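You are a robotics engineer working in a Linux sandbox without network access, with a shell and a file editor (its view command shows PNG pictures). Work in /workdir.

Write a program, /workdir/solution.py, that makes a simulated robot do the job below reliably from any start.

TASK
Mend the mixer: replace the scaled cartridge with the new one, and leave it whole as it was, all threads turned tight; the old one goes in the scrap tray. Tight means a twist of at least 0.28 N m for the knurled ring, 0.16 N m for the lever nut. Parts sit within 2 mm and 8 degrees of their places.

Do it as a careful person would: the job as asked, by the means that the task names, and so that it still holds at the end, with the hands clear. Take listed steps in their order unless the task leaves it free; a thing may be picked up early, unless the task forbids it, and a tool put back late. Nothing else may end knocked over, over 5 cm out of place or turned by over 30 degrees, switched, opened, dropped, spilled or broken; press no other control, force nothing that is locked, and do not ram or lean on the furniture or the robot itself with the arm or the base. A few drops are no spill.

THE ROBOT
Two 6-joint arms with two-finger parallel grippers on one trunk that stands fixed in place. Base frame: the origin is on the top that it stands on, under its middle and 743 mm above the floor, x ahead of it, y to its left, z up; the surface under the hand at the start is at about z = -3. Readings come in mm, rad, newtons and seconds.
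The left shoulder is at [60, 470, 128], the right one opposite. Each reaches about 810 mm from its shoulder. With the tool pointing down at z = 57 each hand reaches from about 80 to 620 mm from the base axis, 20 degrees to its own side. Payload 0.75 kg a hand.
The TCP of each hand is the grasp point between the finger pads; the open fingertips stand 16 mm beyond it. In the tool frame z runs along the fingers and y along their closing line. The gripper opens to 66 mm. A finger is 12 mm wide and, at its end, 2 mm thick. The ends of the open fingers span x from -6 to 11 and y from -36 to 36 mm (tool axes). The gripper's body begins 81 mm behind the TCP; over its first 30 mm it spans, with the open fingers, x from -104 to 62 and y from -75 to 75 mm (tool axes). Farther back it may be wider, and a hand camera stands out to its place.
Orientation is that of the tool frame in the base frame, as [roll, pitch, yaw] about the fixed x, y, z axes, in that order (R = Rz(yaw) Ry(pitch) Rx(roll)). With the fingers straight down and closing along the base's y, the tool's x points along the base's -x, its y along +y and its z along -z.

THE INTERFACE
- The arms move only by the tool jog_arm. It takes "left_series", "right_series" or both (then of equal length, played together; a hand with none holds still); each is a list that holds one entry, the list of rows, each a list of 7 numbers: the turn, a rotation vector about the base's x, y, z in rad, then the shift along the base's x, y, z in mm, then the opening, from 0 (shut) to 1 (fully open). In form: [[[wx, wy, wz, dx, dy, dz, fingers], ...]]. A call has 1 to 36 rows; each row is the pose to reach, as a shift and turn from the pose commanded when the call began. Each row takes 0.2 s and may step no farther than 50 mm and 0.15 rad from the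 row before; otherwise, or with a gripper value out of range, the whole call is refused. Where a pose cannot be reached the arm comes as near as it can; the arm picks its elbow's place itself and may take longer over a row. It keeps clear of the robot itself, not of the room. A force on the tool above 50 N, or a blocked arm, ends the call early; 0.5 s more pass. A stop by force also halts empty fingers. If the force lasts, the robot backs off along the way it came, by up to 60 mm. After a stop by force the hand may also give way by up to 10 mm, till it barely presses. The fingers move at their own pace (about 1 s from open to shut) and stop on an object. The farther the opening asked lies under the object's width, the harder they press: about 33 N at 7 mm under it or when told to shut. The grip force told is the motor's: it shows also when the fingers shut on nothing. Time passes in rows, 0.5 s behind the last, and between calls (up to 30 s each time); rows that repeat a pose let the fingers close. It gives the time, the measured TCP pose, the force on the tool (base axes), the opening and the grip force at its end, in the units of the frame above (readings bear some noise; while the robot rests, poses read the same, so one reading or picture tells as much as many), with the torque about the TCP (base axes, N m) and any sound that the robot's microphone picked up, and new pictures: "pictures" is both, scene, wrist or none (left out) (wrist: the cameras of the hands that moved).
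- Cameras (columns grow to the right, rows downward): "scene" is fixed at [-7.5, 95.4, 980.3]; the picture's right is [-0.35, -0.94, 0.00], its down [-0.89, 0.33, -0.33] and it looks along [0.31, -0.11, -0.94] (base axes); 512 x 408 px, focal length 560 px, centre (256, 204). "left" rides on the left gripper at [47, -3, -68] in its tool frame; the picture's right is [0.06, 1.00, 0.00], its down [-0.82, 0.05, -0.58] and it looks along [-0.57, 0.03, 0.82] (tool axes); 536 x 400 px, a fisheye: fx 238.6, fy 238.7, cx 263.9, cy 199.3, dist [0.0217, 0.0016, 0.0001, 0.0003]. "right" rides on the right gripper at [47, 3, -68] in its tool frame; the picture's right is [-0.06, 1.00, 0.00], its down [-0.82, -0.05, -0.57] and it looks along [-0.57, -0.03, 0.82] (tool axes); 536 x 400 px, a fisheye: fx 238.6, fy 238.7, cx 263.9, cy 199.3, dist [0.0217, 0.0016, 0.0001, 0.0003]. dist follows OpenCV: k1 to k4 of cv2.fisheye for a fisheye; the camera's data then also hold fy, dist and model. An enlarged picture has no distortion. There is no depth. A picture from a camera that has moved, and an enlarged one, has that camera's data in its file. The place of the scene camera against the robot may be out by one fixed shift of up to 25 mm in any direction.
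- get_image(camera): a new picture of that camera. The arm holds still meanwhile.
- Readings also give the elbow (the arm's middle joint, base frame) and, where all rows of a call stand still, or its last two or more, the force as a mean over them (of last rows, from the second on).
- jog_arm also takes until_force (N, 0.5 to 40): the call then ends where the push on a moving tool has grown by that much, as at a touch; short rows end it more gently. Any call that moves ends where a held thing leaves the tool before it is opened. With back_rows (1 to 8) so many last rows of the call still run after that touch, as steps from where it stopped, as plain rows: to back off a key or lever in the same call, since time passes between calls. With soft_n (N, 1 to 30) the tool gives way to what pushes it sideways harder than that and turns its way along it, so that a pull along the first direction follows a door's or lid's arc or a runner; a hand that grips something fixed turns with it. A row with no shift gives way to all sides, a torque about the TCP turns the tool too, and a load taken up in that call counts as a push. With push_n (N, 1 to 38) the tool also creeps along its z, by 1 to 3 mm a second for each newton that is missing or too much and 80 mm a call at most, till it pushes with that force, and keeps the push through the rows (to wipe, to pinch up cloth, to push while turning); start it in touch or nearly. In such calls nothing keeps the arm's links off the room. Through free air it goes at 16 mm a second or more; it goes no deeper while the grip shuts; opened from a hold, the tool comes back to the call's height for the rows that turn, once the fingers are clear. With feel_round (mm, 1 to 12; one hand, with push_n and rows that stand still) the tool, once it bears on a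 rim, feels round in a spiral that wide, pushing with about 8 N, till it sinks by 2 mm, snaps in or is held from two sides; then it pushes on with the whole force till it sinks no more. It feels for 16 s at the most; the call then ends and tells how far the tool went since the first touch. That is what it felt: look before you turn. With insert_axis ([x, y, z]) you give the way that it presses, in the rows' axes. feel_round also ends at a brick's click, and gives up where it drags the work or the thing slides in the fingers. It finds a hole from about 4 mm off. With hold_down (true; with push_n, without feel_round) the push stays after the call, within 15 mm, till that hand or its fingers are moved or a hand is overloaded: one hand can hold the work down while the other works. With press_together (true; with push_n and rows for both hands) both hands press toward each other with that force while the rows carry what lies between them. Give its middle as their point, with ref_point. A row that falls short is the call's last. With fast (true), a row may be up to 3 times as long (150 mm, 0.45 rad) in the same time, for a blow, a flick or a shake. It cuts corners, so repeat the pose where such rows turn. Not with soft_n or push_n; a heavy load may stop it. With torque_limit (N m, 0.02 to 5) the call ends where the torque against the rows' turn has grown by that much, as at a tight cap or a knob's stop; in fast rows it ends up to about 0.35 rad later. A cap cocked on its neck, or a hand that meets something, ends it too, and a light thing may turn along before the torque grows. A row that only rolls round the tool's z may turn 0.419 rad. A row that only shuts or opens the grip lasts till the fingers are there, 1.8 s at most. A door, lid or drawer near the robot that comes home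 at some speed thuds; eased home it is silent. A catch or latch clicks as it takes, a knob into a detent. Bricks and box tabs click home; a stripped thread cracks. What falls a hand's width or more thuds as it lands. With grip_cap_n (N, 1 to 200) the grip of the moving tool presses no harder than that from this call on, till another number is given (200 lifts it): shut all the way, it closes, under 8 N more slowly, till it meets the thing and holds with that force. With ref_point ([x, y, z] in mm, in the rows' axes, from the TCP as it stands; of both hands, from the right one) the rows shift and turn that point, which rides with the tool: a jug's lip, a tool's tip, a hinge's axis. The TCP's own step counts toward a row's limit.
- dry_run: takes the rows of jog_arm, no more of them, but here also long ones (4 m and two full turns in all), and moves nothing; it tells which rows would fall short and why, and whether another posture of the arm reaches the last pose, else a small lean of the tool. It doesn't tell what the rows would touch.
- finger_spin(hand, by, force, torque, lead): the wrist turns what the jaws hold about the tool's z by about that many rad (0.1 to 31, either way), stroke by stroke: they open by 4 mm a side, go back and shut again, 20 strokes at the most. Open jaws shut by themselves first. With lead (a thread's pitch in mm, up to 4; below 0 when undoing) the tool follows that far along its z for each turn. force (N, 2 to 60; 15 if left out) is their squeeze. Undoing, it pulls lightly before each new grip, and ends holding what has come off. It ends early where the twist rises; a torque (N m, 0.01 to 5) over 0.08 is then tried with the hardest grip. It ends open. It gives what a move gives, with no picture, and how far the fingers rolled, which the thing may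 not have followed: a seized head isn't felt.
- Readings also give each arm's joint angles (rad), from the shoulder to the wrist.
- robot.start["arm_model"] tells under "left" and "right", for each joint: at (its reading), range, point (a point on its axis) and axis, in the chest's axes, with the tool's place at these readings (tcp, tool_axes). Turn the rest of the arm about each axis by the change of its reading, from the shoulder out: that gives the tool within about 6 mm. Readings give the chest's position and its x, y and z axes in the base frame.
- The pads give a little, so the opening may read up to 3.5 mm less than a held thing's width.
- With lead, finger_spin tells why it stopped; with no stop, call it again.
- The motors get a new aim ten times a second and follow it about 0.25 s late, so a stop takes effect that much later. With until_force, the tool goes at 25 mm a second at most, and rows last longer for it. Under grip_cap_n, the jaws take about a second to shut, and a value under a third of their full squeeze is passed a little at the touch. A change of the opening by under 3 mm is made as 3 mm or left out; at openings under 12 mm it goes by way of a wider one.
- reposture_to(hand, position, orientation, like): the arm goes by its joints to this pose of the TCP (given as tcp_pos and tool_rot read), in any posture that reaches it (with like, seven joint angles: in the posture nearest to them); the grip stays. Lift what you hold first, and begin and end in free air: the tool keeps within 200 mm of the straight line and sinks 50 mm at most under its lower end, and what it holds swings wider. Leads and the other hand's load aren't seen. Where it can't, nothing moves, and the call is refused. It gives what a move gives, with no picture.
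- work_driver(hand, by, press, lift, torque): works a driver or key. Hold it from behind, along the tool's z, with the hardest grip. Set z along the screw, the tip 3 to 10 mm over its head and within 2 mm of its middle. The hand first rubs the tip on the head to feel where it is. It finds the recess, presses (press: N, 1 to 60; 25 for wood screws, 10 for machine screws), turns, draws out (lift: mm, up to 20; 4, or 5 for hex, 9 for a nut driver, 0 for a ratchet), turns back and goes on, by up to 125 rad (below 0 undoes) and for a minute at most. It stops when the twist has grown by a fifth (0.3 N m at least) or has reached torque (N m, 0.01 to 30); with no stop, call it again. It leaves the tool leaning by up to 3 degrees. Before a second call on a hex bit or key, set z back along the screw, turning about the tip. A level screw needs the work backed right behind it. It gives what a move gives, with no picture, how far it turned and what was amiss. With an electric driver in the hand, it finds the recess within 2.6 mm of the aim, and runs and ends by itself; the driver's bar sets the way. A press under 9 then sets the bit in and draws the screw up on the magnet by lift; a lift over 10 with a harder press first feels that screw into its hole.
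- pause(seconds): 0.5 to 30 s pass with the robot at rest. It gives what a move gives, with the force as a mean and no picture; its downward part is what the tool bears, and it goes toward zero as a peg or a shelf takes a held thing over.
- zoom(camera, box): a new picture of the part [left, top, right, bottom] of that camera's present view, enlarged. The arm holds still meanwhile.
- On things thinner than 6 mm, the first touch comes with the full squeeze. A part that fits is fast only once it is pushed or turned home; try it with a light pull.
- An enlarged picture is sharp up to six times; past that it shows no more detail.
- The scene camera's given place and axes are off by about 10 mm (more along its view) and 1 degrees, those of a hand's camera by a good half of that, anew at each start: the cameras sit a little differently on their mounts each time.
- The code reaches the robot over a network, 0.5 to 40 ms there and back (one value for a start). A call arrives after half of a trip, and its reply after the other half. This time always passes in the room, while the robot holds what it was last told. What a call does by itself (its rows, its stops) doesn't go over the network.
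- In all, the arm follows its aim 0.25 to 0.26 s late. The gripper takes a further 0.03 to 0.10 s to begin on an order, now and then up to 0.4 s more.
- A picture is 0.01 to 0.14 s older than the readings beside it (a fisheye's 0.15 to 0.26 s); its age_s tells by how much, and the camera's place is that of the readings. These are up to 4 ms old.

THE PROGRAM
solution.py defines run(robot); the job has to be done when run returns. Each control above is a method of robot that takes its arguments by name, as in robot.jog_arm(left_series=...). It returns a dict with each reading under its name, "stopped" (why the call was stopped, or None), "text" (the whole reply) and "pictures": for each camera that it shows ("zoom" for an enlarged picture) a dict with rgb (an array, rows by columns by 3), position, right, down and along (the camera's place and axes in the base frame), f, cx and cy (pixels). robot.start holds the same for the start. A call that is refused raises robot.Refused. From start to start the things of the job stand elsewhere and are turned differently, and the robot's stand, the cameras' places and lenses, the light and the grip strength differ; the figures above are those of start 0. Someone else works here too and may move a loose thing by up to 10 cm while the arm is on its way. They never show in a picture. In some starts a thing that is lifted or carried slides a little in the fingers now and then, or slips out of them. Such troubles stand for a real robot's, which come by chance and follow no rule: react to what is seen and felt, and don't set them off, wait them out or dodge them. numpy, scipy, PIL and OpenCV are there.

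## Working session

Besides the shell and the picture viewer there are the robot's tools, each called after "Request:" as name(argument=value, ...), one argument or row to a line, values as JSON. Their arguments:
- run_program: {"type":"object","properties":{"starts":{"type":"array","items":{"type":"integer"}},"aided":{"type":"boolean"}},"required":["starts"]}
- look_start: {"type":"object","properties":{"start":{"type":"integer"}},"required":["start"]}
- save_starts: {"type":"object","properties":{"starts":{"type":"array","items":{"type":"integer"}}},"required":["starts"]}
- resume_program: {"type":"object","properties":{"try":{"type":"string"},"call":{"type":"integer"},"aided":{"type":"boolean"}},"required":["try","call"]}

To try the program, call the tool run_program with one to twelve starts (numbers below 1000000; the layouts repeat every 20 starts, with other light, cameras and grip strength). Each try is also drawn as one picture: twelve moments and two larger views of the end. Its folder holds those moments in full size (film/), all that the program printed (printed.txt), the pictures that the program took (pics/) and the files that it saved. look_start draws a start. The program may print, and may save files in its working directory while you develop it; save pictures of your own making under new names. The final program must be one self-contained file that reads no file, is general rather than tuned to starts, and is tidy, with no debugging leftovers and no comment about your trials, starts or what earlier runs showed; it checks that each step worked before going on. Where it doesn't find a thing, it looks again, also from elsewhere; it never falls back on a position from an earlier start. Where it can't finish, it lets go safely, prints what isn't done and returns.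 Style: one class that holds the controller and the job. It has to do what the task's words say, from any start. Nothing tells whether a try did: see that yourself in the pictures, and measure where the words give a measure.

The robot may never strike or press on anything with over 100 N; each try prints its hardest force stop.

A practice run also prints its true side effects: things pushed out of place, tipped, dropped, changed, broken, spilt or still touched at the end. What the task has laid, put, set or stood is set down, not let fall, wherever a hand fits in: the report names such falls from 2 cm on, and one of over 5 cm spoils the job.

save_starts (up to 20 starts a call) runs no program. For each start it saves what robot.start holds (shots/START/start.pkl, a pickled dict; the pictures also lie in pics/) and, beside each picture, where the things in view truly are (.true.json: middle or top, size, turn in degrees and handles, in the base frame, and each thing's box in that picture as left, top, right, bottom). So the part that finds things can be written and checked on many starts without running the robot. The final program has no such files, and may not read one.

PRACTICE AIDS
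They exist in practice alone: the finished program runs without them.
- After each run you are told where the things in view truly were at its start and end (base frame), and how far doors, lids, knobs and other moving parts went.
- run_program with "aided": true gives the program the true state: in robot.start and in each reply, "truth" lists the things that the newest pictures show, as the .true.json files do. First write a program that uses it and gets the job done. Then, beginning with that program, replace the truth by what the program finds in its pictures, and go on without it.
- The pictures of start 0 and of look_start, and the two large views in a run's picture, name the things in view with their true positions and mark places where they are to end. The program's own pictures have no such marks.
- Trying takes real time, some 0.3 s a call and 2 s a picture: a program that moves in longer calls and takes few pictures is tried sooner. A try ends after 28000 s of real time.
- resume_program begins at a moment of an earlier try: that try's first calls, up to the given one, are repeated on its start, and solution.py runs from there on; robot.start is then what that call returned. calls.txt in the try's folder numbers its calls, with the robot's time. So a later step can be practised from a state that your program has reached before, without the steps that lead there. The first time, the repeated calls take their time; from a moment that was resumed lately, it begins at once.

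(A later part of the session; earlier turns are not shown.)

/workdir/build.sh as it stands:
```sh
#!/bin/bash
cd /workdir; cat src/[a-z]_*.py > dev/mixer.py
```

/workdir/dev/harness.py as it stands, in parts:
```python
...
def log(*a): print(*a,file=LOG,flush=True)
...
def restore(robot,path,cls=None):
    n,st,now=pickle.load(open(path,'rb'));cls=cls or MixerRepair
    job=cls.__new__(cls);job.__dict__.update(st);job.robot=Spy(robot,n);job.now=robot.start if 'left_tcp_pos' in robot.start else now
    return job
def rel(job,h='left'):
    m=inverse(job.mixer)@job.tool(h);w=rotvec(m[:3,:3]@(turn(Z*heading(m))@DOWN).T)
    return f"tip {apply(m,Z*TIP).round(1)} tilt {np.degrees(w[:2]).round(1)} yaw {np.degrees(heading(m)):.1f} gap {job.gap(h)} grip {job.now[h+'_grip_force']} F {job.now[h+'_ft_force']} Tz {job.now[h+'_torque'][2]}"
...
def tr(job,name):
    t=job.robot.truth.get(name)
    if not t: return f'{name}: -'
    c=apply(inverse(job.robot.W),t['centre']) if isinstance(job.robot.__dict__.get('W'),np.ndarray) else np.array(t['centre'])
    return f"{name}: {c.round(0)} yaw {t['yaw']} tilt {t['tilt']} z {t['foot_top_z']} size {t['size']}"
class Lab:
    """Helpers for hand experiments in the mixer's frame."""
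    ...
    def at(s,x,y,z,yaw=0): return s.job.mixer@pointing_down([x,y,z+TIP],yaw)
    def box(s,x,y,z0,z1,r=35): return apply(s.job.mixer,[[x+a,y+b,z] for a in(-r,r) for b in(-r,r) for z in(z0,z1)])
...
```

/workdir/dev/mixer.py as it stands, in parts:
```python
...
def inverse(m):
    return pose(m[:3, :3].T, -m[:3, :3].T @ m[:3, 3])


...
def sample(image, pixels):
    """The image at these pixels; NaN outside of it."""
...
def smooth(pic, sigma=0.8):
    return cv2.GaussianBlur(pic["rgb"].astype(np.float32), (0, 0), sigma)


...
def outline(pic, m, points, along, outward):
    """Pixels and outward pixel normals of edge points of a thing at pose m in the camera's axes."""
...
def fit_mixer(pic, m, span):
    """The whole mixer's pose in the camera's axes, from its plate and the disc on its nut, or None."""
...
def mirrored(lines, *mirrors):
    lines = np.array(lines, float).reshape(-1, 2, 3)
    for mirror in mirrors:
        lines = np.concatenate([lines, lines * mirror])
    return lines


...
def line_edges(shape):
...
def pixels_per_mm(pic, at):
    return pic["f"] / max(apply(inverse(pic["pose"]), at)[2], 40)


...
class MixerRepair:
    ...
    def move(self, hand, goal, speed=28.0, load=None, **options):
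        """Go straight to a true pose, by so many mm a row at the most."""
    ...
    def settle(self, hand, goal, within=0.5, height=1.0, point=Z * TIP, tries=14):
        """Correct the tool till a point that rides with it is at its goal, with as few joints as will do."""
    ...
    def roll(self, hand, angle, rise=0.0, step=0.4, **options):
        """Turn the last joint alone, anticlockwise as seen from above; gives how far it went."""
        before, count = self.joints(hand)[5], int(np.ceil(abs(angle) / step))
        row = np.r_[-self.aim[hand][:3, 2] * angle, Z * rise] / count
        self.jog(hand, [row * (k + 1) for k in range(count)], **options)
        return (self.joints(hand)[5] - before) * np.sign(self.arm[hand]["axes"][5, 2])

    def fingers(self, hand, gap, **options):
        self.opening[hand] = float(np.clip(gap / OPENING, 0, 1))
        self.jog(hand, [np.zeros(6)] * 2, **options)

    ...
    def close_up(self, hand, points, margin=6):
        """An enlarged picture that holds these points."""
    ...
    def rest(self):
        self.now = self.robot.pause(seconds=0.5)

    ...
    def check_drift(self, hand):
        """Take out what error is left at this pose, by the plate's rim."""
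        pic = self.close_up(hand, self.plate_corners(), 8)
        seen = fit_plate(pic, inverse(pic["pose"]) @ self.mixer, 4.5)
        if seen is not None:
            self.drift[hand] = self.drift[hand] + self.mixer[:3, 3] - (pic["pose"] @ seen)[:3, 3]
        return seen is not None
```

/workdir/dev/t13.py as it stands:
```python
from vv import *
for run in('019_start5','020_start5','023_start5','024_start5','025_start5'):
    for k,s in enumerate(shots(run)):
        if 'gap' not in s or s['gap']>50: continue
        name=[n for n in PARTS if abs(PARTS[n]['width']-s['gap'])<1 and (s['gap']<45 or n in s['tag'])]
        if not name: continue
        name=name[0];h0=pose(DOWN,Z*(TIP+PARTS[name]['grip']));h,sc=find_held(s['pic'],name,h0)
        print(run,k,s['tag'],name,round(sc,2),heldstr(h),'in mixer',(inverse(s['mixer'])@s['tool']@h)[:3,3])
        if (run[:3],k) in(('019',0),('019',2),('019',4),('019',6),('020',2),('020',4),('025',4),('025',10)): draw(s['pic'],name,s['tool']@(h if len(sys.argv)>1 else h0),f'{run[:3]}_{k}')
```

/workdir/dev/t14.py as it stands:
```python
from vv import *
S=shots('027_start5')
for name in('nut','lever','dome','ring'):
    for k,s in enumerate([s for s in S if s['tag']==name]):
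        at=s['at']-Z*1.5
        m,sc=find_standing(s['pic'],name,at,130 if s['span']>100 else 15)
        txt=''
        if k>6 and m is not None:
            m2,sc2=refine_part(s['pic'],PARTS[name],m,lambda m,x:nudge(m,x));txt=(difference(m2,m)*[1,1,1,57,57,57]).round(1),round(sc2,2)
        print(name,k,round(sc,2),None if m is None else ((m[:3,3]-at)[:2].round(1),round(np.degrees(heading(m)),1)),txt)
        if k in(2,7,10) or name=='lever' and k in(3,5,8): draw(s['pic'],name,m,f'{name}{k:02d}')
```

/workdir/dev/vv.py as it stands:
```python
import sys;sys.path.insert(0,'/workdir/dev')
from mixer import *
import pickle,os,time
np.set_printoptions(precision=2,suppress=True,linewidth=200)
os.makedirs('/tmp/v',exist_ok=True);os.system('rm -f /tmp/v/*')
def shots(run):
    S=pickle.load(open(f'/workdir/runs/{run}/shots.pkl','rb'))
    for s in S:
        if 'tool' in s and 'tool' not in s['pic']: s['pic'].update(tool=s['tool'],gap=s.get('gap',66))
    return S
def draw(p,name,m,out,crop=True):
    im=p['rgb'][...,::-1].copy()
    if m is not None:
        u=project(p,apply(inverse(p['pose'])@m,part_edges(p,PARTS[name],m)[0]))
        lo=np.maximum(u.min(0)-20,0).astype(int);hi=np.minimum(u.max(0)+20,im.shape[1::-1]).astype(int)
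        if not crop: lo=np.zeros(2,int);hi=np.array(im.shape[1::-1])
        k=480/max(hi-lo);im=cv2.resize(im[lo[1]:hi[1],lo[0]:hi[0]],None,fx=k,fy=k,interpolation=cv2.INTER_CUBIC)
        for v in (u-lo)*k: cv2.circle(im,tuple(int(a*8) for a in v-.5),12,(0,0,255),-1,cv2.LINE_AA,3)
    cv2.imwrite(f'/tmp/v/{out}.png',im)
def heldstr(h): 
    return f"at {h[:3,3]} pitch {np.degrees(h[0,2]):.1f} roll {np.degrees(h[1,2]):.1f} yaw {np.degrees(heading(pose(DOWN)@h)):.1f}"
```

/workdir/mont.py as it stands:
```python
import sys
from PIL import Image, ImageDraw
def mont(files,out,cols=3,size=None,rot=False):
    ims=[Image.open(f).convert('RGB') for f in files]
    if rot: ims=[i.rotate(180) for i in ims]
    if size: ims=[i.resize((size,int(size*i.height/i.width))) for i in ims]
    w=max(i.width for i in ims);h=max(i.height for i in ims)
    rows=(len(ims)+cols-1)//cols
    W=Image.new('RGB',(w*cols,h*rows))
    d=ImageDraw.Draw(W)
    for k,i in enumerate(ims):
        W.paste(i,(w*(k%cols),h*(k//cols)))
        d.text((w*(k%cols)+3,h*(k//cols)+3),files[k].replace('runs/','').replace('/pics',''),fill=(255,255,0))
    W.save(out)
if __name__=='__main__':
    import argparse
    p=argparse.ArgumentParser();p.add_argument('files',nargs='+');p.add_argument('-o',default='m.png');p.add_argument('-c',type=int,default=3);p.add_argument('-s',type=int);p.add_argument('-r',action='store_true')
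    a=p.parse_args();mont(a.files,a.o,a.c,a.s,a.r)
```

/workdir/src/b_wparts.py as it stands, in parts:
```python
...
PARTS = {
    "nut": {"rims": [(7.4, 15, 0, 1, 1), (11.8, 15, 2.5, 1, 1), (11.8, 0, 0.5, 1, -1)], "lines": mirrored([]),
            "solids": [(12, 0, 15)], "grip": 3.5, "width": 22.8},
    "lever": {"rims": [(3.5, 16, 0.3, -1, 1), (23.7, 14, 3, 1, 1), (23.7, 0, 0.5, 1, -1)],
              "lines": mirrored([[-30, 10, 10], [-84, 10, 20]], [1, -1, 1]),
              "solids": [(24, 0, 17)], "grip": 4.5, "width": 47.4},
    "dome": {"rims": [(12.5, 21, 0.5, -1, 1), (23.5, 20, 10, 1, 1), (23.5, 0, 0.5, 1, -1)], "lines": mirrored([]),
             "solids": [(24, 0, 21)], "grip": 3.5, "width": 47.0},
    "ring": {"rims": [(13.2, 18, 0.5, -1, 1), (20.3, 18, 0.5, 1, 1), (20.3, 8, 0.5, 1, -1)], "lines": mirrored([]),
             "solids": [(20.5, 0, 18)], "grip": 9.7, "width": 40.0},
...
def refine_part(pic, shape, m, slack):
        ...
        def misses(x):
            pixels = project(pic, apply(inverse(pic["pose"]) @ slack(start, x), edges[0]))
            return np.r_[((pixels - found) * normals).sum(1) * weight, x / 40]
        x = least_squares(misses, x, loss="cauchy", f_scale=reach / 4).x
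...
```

```bash
cd /workdir && python - <<'EOF'
s=open('src/b_wparts.py').read()
s=s.replace('''[(3.5, 16, 0.3, -1, 1), (23.7, 14, 3, 1, 1), (23.7, 0, 0.5, 1, -1)]''','''[(3.45, 17, 0.3, -1, 1), (23.3, 13.2, 0.5, 1, 1)]''').replace("[[-30, 10, 10], [-84, 10, 20]]","[[-30, 9, 12], [-82, 9, 20.5]]")
s=s.replace("[(12.5, 21, 0.5, -1, 1), (23.5, 20, 10, 1, 1), (23.5, 0, 0.5, 1, -1)]","[(12.2, 20.6, 0.5, -1, 1), (23.8, 20.4, 10, 1, 1), (23.7, 0.3, 0.5, 1, -1)]").replace("(13.2, 18, 0.5, -1","(13.4, 18, 0.5, -1").replace("(20.3, 18, 0.5, 1, 1), (20.3, 8,","(20.25, 18.2, 0.5, 1, 1), (20, 8,")
s=s.replace("(7.4, 15, 0, 1, 1), (11.8, 15, 2.5, 1, 1), (11.8, 0,","(7.4, 15.2, 0, 1, 1), (11.8, 14.5, 2.5, 1, 1), (11.8, 0.6,")
s=s.replace('''            return np.r_[((pixels - found) * normals).sum(1) * weight, x / 40]''','''            return np.r_[((pixels - found) * normals).sum(1) * weight, x / 30, x[2] * (len(shape["lines"]) == 0)]''')
open('src/b_wparts.py','w').write(s)
EOF
./build.sh; cd dev; python t14.py | sed 's/np.float64//g;s/array//g' | grep "lever\|dome"; python t13.py 1;cd ..; python mont.py /tmp/v/*.png -c 4 -s 400
```

```text
lever 0 0.88 (([-2. ,  2.4]), (3.9)) 
lever 1 0.9 (([-1.6,  2.4]), (4.2)) 
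lever 2 0.85 (([-0.5,  0.6]), (2.3)) 
lever 3 0.89 (([-0.4,  0.4]), (4.4)) 
lever 4 0.89 (([-0.7,  0.2]), (5.7)) 
lever 5 0.94 (([-0.5,  0.1]), (4.6)) 
lever 6 0.89 (([-0.6,  0.2]), (3.7)) 
lever 7 0.85 (([-0.3,  0.4]), (4.0)) (([-0.5,  2.4, -3.7,  3.9,  0.7,  0.1]), (0.87))
lever 8 0.92 (([-0.2, -0.1]), (4.7)) (([ 0.8, -0.2,  0.7, -1. , -2.4,  0.1]), (0.94))
lever 9 0.87 (([-0.5,  0.5]), (3.2)) (([ 0.3,  0.4, -0.5,  1.8, -0.7, -0.1]), (0.91))
lever 10 0.84 (([-0.3,  0.1]), (4.4)) (([ 0.5,  0.6, -0.3,  2.1, -1.3, -1.5]), (0.85))
dome 0 0.96 (([-1. ,  2.1]), (0.0)) 
dome 1 0.92 (([-1. ,  2.2]), (0.0)) 
dome 2 0.83 (([0.3, 1.3]), (-0.0)) 
dome 3 0.94 (([0.4, 0.5]), (-0.0)) 
dome 4 0.88 (([0.1, 0.4]), (0.0)) 
dome 5 0.88 (([-0.1,  0.3]), (0.0)) 
dome 6 0.96 (([-0. ,  0.7]), (0.0)) 
dome 7 0.95 (([0. , 0.5]), (0.0)) (([-0.2, -0.2,  0.3, -0.2,  0.8, -0. ]), (0.95))
dome 8 0.86 (([-0.1,  0.4]), (-0.0)) (([ 0.1,  0. ,  0.3, -0.2, -0.2, -0. ]), (0.86))
dome 9 0.93 (([0.3, 0.6]), (-0.0)) (([-0.2, -0. ,  0.5,  0.1, -0.1, -0. ]), (0.93))
dome 10 0.94 (([0.2, 0.3]), (-0.0)) (([-0.1, -0.2,  0.2, -0.5,  0.1,  0. ]), (0.95))
019_start5 0 nut nut 0.79 at [ 0.62 -0.09 18.41] pitch 0.6 roll -0.0 yaw 0.0 in mixer [ -0.77  -1.72 180.89]
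019_start5 2 lever lever 0.61 at [-1.12 -0.1  21.55] pitch 5.5 roll -0.1 yaw -1.4 in mixer [  0.57   0.42 169.63]
019_start5 4 dome dome 0.81 at [-0.03 -0.2  20.58] pitch 0.6 roll -0.7 yaw 0.0 in mixer [  0.65  -0.71 170.12]
019_start5 6 ring ring 0.83 at [ 0.22 -0.22 25.76] pitch -0.5 roll -0.0 yaw -0.0 in mixer [ -1.28  -1.93 167.73]
020_start5 0 oldgrip old cartridge 0.53 at [-0.25  1.59 57.6 ] pitch -1.3 roll -1.3 yaw -0.1 in mixer [ 0.11  0.82 69.42]
020_start5 2 oldout old cartridge 0.59 at [-0.73 -0.87 54.57] pitch 1.7 roll 0.4 yaw -2.4 in mixer [  0.9   -0.82 124.95]
020_start5 4 oldhigh old cartridge 0.53 at [-0.86 -0.26 54.64] pitch 1.3 roll 0.2 yaw -1.6 in mixer [-149.96  -51.52  157.84]
023_start5 0 rib old cartridge 0.62 at [-0.08 -0.09 58.59] pitch -1.2 roll 0.1 yaw -3.0 in mixer [ 0.24 -0.43 70.75]
024_start5 0 ring ring 0.85 at [ 0.73  0.14 27.43] pitch -1.4 roll -0.1 yaw -0.0 in mixer [ -1.65  -0.31 166.53]
024_start5 2 ring ring 0.74 at [-0.32  0.03 28.51] pitch 0.6 roll -0.1 yaw -0.0 in mixer [  0.13   0.62 126.29]
024_start5 4 ringon ring 0.65 at [ 0.59  0.27 27.55] pitch -0.7 roll -0.0 yaw 0.0 in mixer [ -0.01  -0.44 104.4 ]
025_start5 2 dome dome 0.82 at [ 0.42 -0.11 20.3 ] pitch 0.6 roll -0.1 yaw 0.0 in mixer [  0.76  -0.5  171.03]
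025_start5 4 dome dome 0.87 at [ 0.62 -0.12 20.38] pitch 0.5 roll -0.7 yaw 0.0 in mixer [ -0.53   0.07 131.95]
025_start5 6 domeon dome 0.63 at [-1.22  0.08 22.01] pitch 2.6 roll -0.1 yaw -0.0 in mixer [  2.1   -0.1  107.17]
025_start5 10 lever lever 0.57 at [ 0.69 -0.18 20.71] pitch 0.9 roll -0.5 yaw 0.5 in mixer [ -0.64  -0.59 163.4 ]
025_start5 12 leveron lever 0.71 at [ 1.57 -0.37 19.99] pitch -1.0 roll -0.2 yaw 1.0 in mixer [ -1.04  -0.06 131.66]
025_start5 16 nut nut 0.77 at [ 1.04 -0.13 19.6 ] pitch -0.1 roll -0.0 yaw 0.0 in mixer [ -0.45  -1.18 162.87]
025_start5 18 nuton nut 0.79 at [ 0.44 -0.29 19.7 ] pitch 0.3 roll -0.0 yaw 0.0 in mixer [  0.35  -0.1  150.53]
```

View /workdir/m.png

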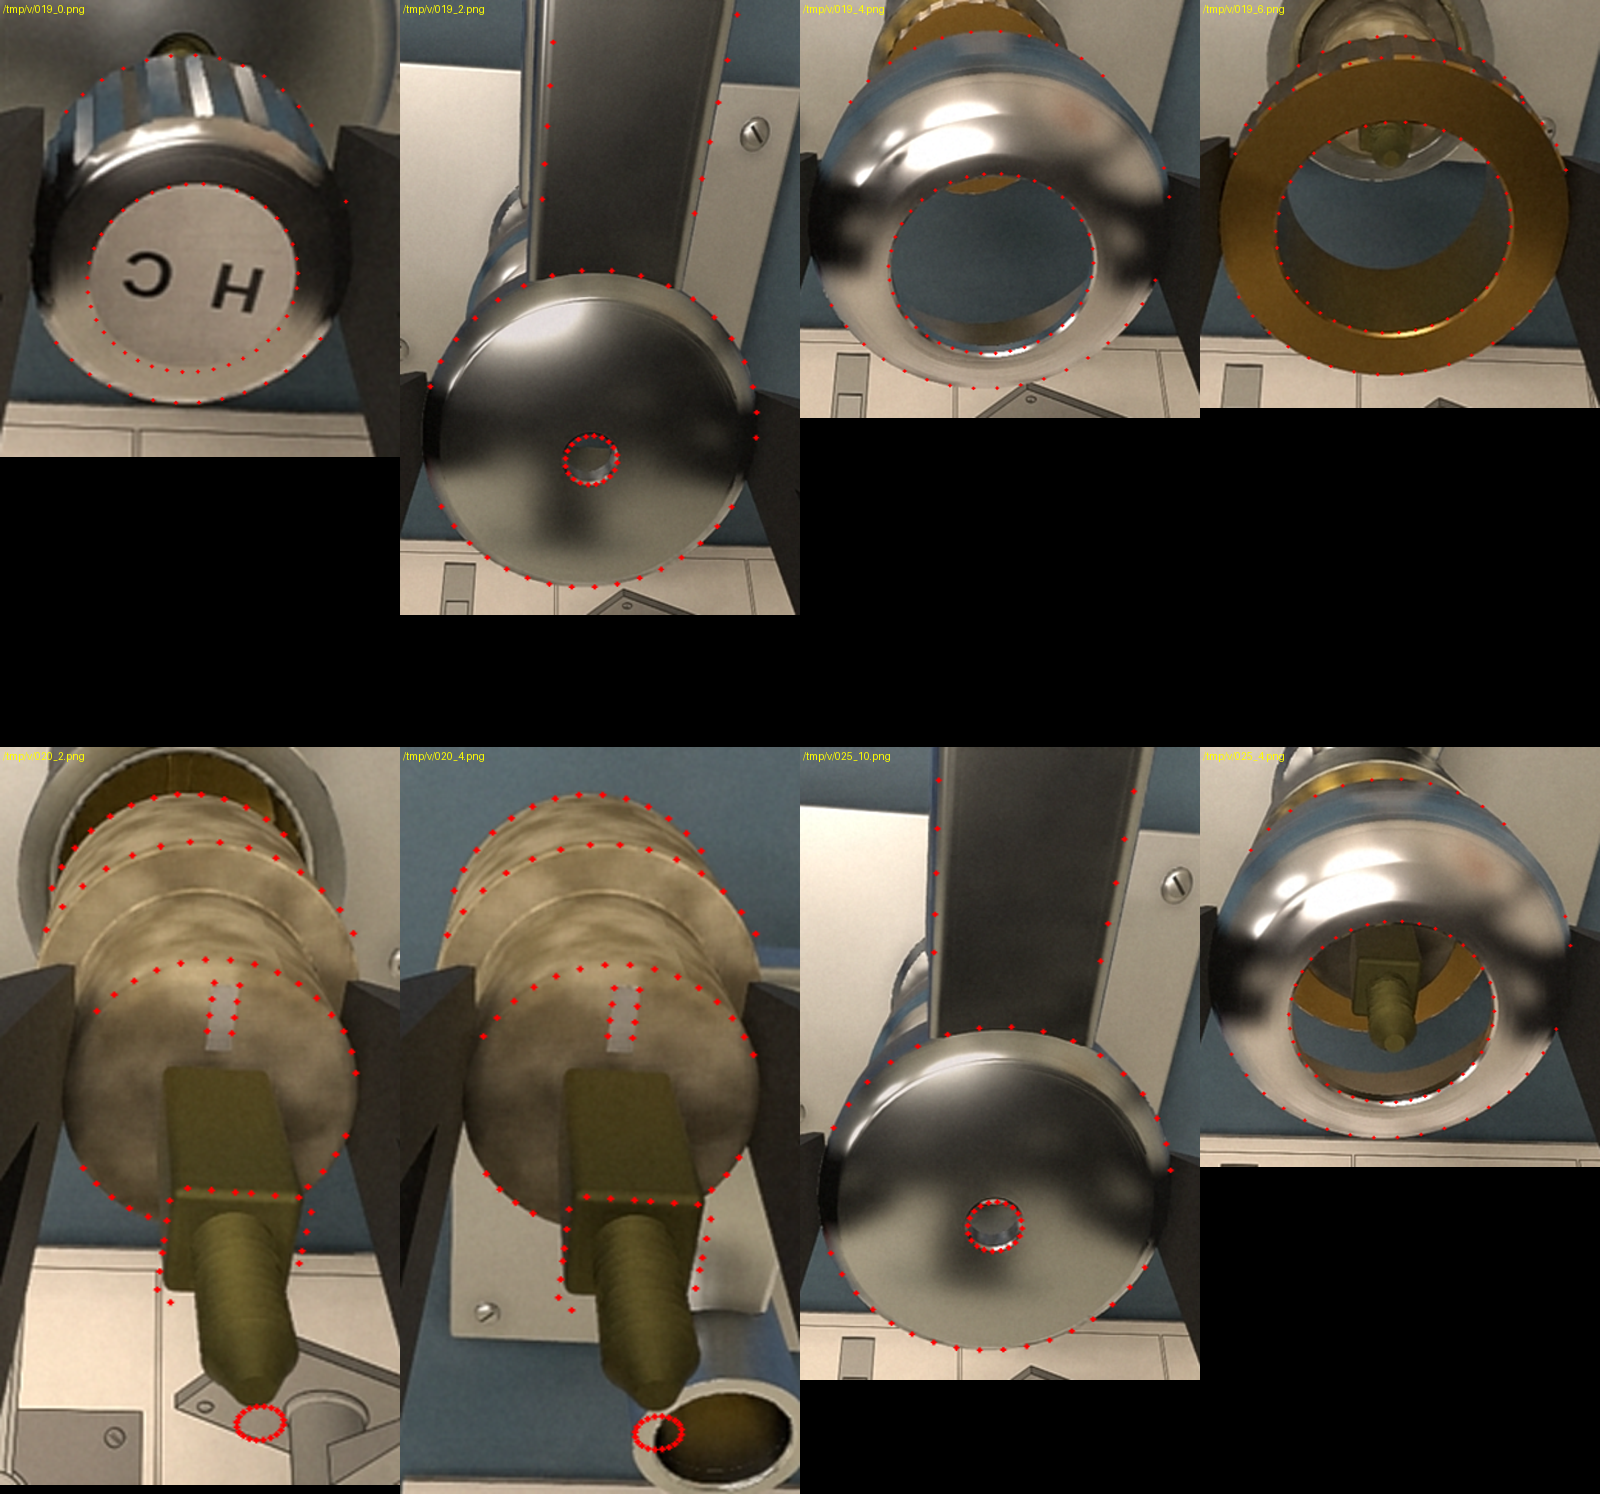

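```bash
cd /workdir && grep == runs/026_start0/log.txt; cat > solution.py <<'EOF'
import sys; sys.path.insert(0,'/workdir/dev')
from harness import *
def ramp(job,L,step,n,lim=9):
    h='left';out=[]
    for i in range(n):
        job.roll(h,step);out.append(job.now['left_torque'][2])
        if out[-1]>lim: break
    job.close_up(h,L.box(0,0,140,160));log(step,out,tr(job,'lever nut')[:50],tr(job,'mixer lever')[:50])
def run(robot):
    h='left'
    if robot.start['time_s']<200:
        job=restore(robot,'/workdir/runs/026_start0/cp_cal.pkl');job.__dict__.update(pickle.load(open('/workdir/runs/026_start0/refit.pkl','rb')))
        L=Lab(job,0);at=L.at
        job.move(h,at(0,0,220));job.move(h,at(0,0,180));job.check_drift(h);job.fingers(h,40);job.settle(h,at(0,0,175),1,3);job.move(h,at(0,0,151),speed=8);job.settle(h,at(0,0,151));job.fingers(h,0);log(rel(job))
        ramp(job,L,-.04,25,.38)
    else:
        job=restore(robot,'/workdir/runs/025_start5/cp_nutsnug.pkl');L=Lab(job,5)
        ramp(job,L,-.04,25,.34)
    ramp(job,L,.04,30);ramp(job,L,-.04,40,.36)
    job.roll(h,.04);job.fingers(h,40);job.rest();job.fingers(h,0);ramp(job,L,.02,20)
EOF
```

```text
== checkpoint cal call 80 t 113.2
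```

Request:
resume_program(
  try="025_start5",
  call=729,
  aided=true,
)

```text
start 5: the program ran to its end; ended at 903 s after 104 calls; force stops 0; side effects: mixer lever is still touched; mixer nut is still touched; picture: runs/028_start5/film.png
truly, at the start (base frame, mm): new cartridge middle [273.0, -53.0, 42.0], turned -56.0 degrees; mixer lever middle [288.0, 76.0, 139.0], turned -85.0 degrees; dome cover middle [321.0, 79.0, 117.0], turned -85.0 degrees; lever nut middle [321.0, 79.0, 153.0], turned 29.0 degrees; scrap tray top [459.0, -159.0, 3.0], turned -158.0 degrees; leaflet middle [547.0, 210.0, 131.0], turned -84.0 degrees; scrap tray middle [459.0, -159.0, 14.0], turned -158.0 degrees
truly, at the end (base frame, mm): new cartridge middle [273.0, -53.0, 42.0], turned -56.0 degrees; mixer lever middle [288.0, 75.0, 139.0], turned -83.0 degrees; knurled ring middle [321.0, 79.0, 108.0], turned 77.0 degrees; dome cover middle [321.0, 79.0, 118.0], turned -100.0 degrees; lever nut middle [321.0, 79.0, 153.0], turned -8.0 degrees; scaled cartridge middle [321.0, 79.0, 112.0], turned -86.0 degrees; scrap tray top [459.0, -159.0, 3.0], turned -158.0 degrees; leaflet middle [547.0, 210.0, 131.0], turned -84.0 degrees; scrap tray middle [459.0, -159.0, 14.0], turned -158.0 degrees
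```

Request:
resume_program(
  try="026_start0",
  call=80,
  aided=true,
)

```text
start 0: the program ran to its end; ended at 215 s after 127 calls; force stops 0; side effects: mixer nut is still touched; picture: runs/029_start0/film.png
truly, at the start (base frame, mm): new cartridge middle [203.0, -136.0, 41.0], turned -110.0 degrees; mixer lever middle [250.0, 59.0, 138.0], turned -93.0 degrees; dome cover middle [282.0, 57.0, 116.0], turned -93.0 degrees; lever nut middle [282.0, 57.0, 151.0], turned -93.0 degrees; scrap tray top [331.0, -168.0, 1.0], turned -111.0 degrees; scrap tray middle [331.0, -168.0, 12.0], turned -111.0 degrees; leaflet middle [606.0, 2.0, 130.0], turned -98.0 degrees
truly, at the end (base frame, mm): new cartridge middle [203.0, -136.0, 41.0], turned -110.0 degrees; mixer lever middle [250.0, 59.0, 138.0], turned -93.0 degrees; dome cover middle [282.0, 57.0, 116.0], turned -93.0 degrees; lever nut middle [282.0, 57.0, 151.0], turned -84.0 degrees; scrap tray top [331.0, -168.0, 1.0], turned -111.0 degrees; scrap tray middle [331.0, -168.0, 12.0], turned -111.0 degrees; leaflet middle [606.0, 2.0, 130.0], turned -98.0 degrees
```

```bash
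cd /workdir && cat runs/028_start5/log.txt runs/029_start0/log.txt
```

```text
-0.04 [0.2, 0.22, 0.24, 0.28, 0.33, 0.36] lever nut: [321.  79. 153.] yaw -24.0 tilt 0 z [14 mixer lever: [288.  74. 139.] yaw -82.0 tilt 0 z [
0.04 [-0.01, -0.29, -0.28, -0.26, -0.22, -0.2, -0.15, -0.17, -0.15, -0.11, -0.12, -0.09, -0.03, -0.07, -0.06, -0.1, -0.08, -0.08, -0.05, -0.02, -0.05, -0.05, -0.02, -0.04, -0.01, -0.04, -0.01, -0.04, -0.06, -0.04] lever nut: [321.  79. 153.] yaw 46.0 tilt 0 z [145 mixer lever: [288.  78. 140.] yaw -88.0 tilt 0 z [
-0.04 [0.04, 0.09, 0.02, 0.05, 0.06, -0.01, 0.02, 0.08, 0.05, 0.04, 0.04, 0.05, 0.08, 0.06, 0.07, 0.06, 0.0, 0.06, 0.06, 0.08, 0.06, 0.06, 0.11, 0.1, 0.13, 0.14, 0.15, 0.17, 0.21, 0.23, 0.26, 0.28, 0.29, 0.3, 0.36, 0.46] lever nut: [321.  79. 153.] yaw -29.0 tilt 0 z [14 mixer lever: [288.  75. 139.] yaw -84.0 tilt 0 z [
0.02 [-0.14, -0.29, -0.32, -0.36, -0.3, -0.32, -0.25, -0.3, -0.23, -0.22, -0.21, -0.17, -0.11, -0.12, -0.05, -0.08, -0.08, -0.08, -0.08, -0.07] lever nut: [321.  79. 153.] yaw -8.0 tilt 0 z [145 mixer lever: [288.  75. 139.] yaw -83.0 tilt 0 z [
tip [  0.   -0.3 150.7] tilt [-0.2 -0.4] yaw -0.0 gap 23.1 grip 33.5 F [-0.6, -0.6, -0.6] Tz 0.03
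-0.04 [0.25, 0.26, 0.29, 0.33, 0.35, 0.37, 0.38, 0.35, 0.3, 0.29, 0.32, 0.4] lever nut: [282.  57. 151.] yaw -103.0 tilt 0 z [1 mixer lever: [250.  59. 138.] yaw -93.0 tilt 0 z [
0.04 [0.07, -0.28, -0.36, -0.32, -0.25, -0.23, -0.15, -0.19, -0.13, -0.15, -0.07, -0.07, -0.07, -0.06, 0.0, -0.03, -0.03, -0.02, -0.06, -0.04, -0.02, -0.03, -0.05, -0.04, 0.01, -0.07, -0.05, -0.03, -0.05, -0.01] lever nut: [282.  57. 152.] yaw -34.0 tilt 0 z [14 mixer lever: [250.  58. 138.] yaw -92.0 tilt 0 z [
-0.04 [0.02, 0.07, 0.04, 0.03, 0.03, 0.04, 0.06, 0.03, 0.04, 0.05, 0.03, 0.05, 0.08, 0.05, 0.07, 0.07, 0.09, 0.09, 0.11, 0.1, 0.06, 0.1, 0.14, 0.17, 0.24, 0.22, 0.27, 0.35, 0.34, 0.35, 0.43] lever nut: [282.  57. 151.] yaw -105.0 tilt 0 z [1 mixer lever: [250.  59. 138.] yaw -93.0 tilt 0 z [
0.02 [-0.13, -0.31, -0.35, -0.33, -0.31, -0.29, -0.3, -0.31, -0.24, -0.25, -0.22, -0.22, -0.23, -0.18, -0.12, -0.12, -0.11, -0.11, -0.1, -0.08] lever nut: [282.  57. 151.] yaw -84.0 tilt 0 z [14 mixer lever: [250.  59. 138.] yaw -93.0 tilt 0 z [
```

```bash
cd /workdir && cat > dev/t16.py <<'EOF'
from vv import *
V=[]
for st in(19,15):
  for s in shots(f'026_start{st}'):
    if 'seen' in s:
        p=s['pic'];m=fit_mixer(p,s['seen'],10)
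        if m is None: continue
        m=p['pose']@m;sc=pixels_per_mm(p,m[:3,3]+Z*80);V.append((p,m,np.sqrt(smooth(p,.3*sc)+5),sc))
def strength(lines):
    tot=[]
    for p,m,im,sc in V:
        u,n=outline(p,inverse(p['pose'])@m,*line_edges(dict(lines=lines)))
        tot+=list(np.sqrt(np.linalg.norm(sample(im,u+n*.6*sc)-sample(im,u-n*.6*sc),axis=1)))
    return np.nanmean(tot)
A=np.arange
R=sorted([(strength(mirrored([[-45,w,a],[-100,w,b]],[1,-1,1])),w,a,b) for w in A(10,16,1) for a in A(66,90,2) for b in A(74,102,2)],reverse=True);print(np.array(R[:4]))
R=sorted([(strength(mirrored([[x,-9,z],[x,9,z]])),x,z) for x in A(-128,-104,1) for z in A(78,102,2)],reverse=True);print(np.array([r for r in R if r[0]==r[0]][:4]))
EOF
cd dev; python t16.py 2>&1 | grep -v -i "warn\|return"
```

```text
[[ 1.09 13.   80.   86.  ]
 [ 1.08 13.   80.   88.  ]
 [ 1.04 13.   78.   88.  ]
 [ 1.04 13.   82.   86.  ]]
[[   1.08 -124.     84.  ]
 [   1.02 -123.     88.  ]
 [   1.   -124.     86.  ]
 [   0.96 -128.     80.  ]]
```

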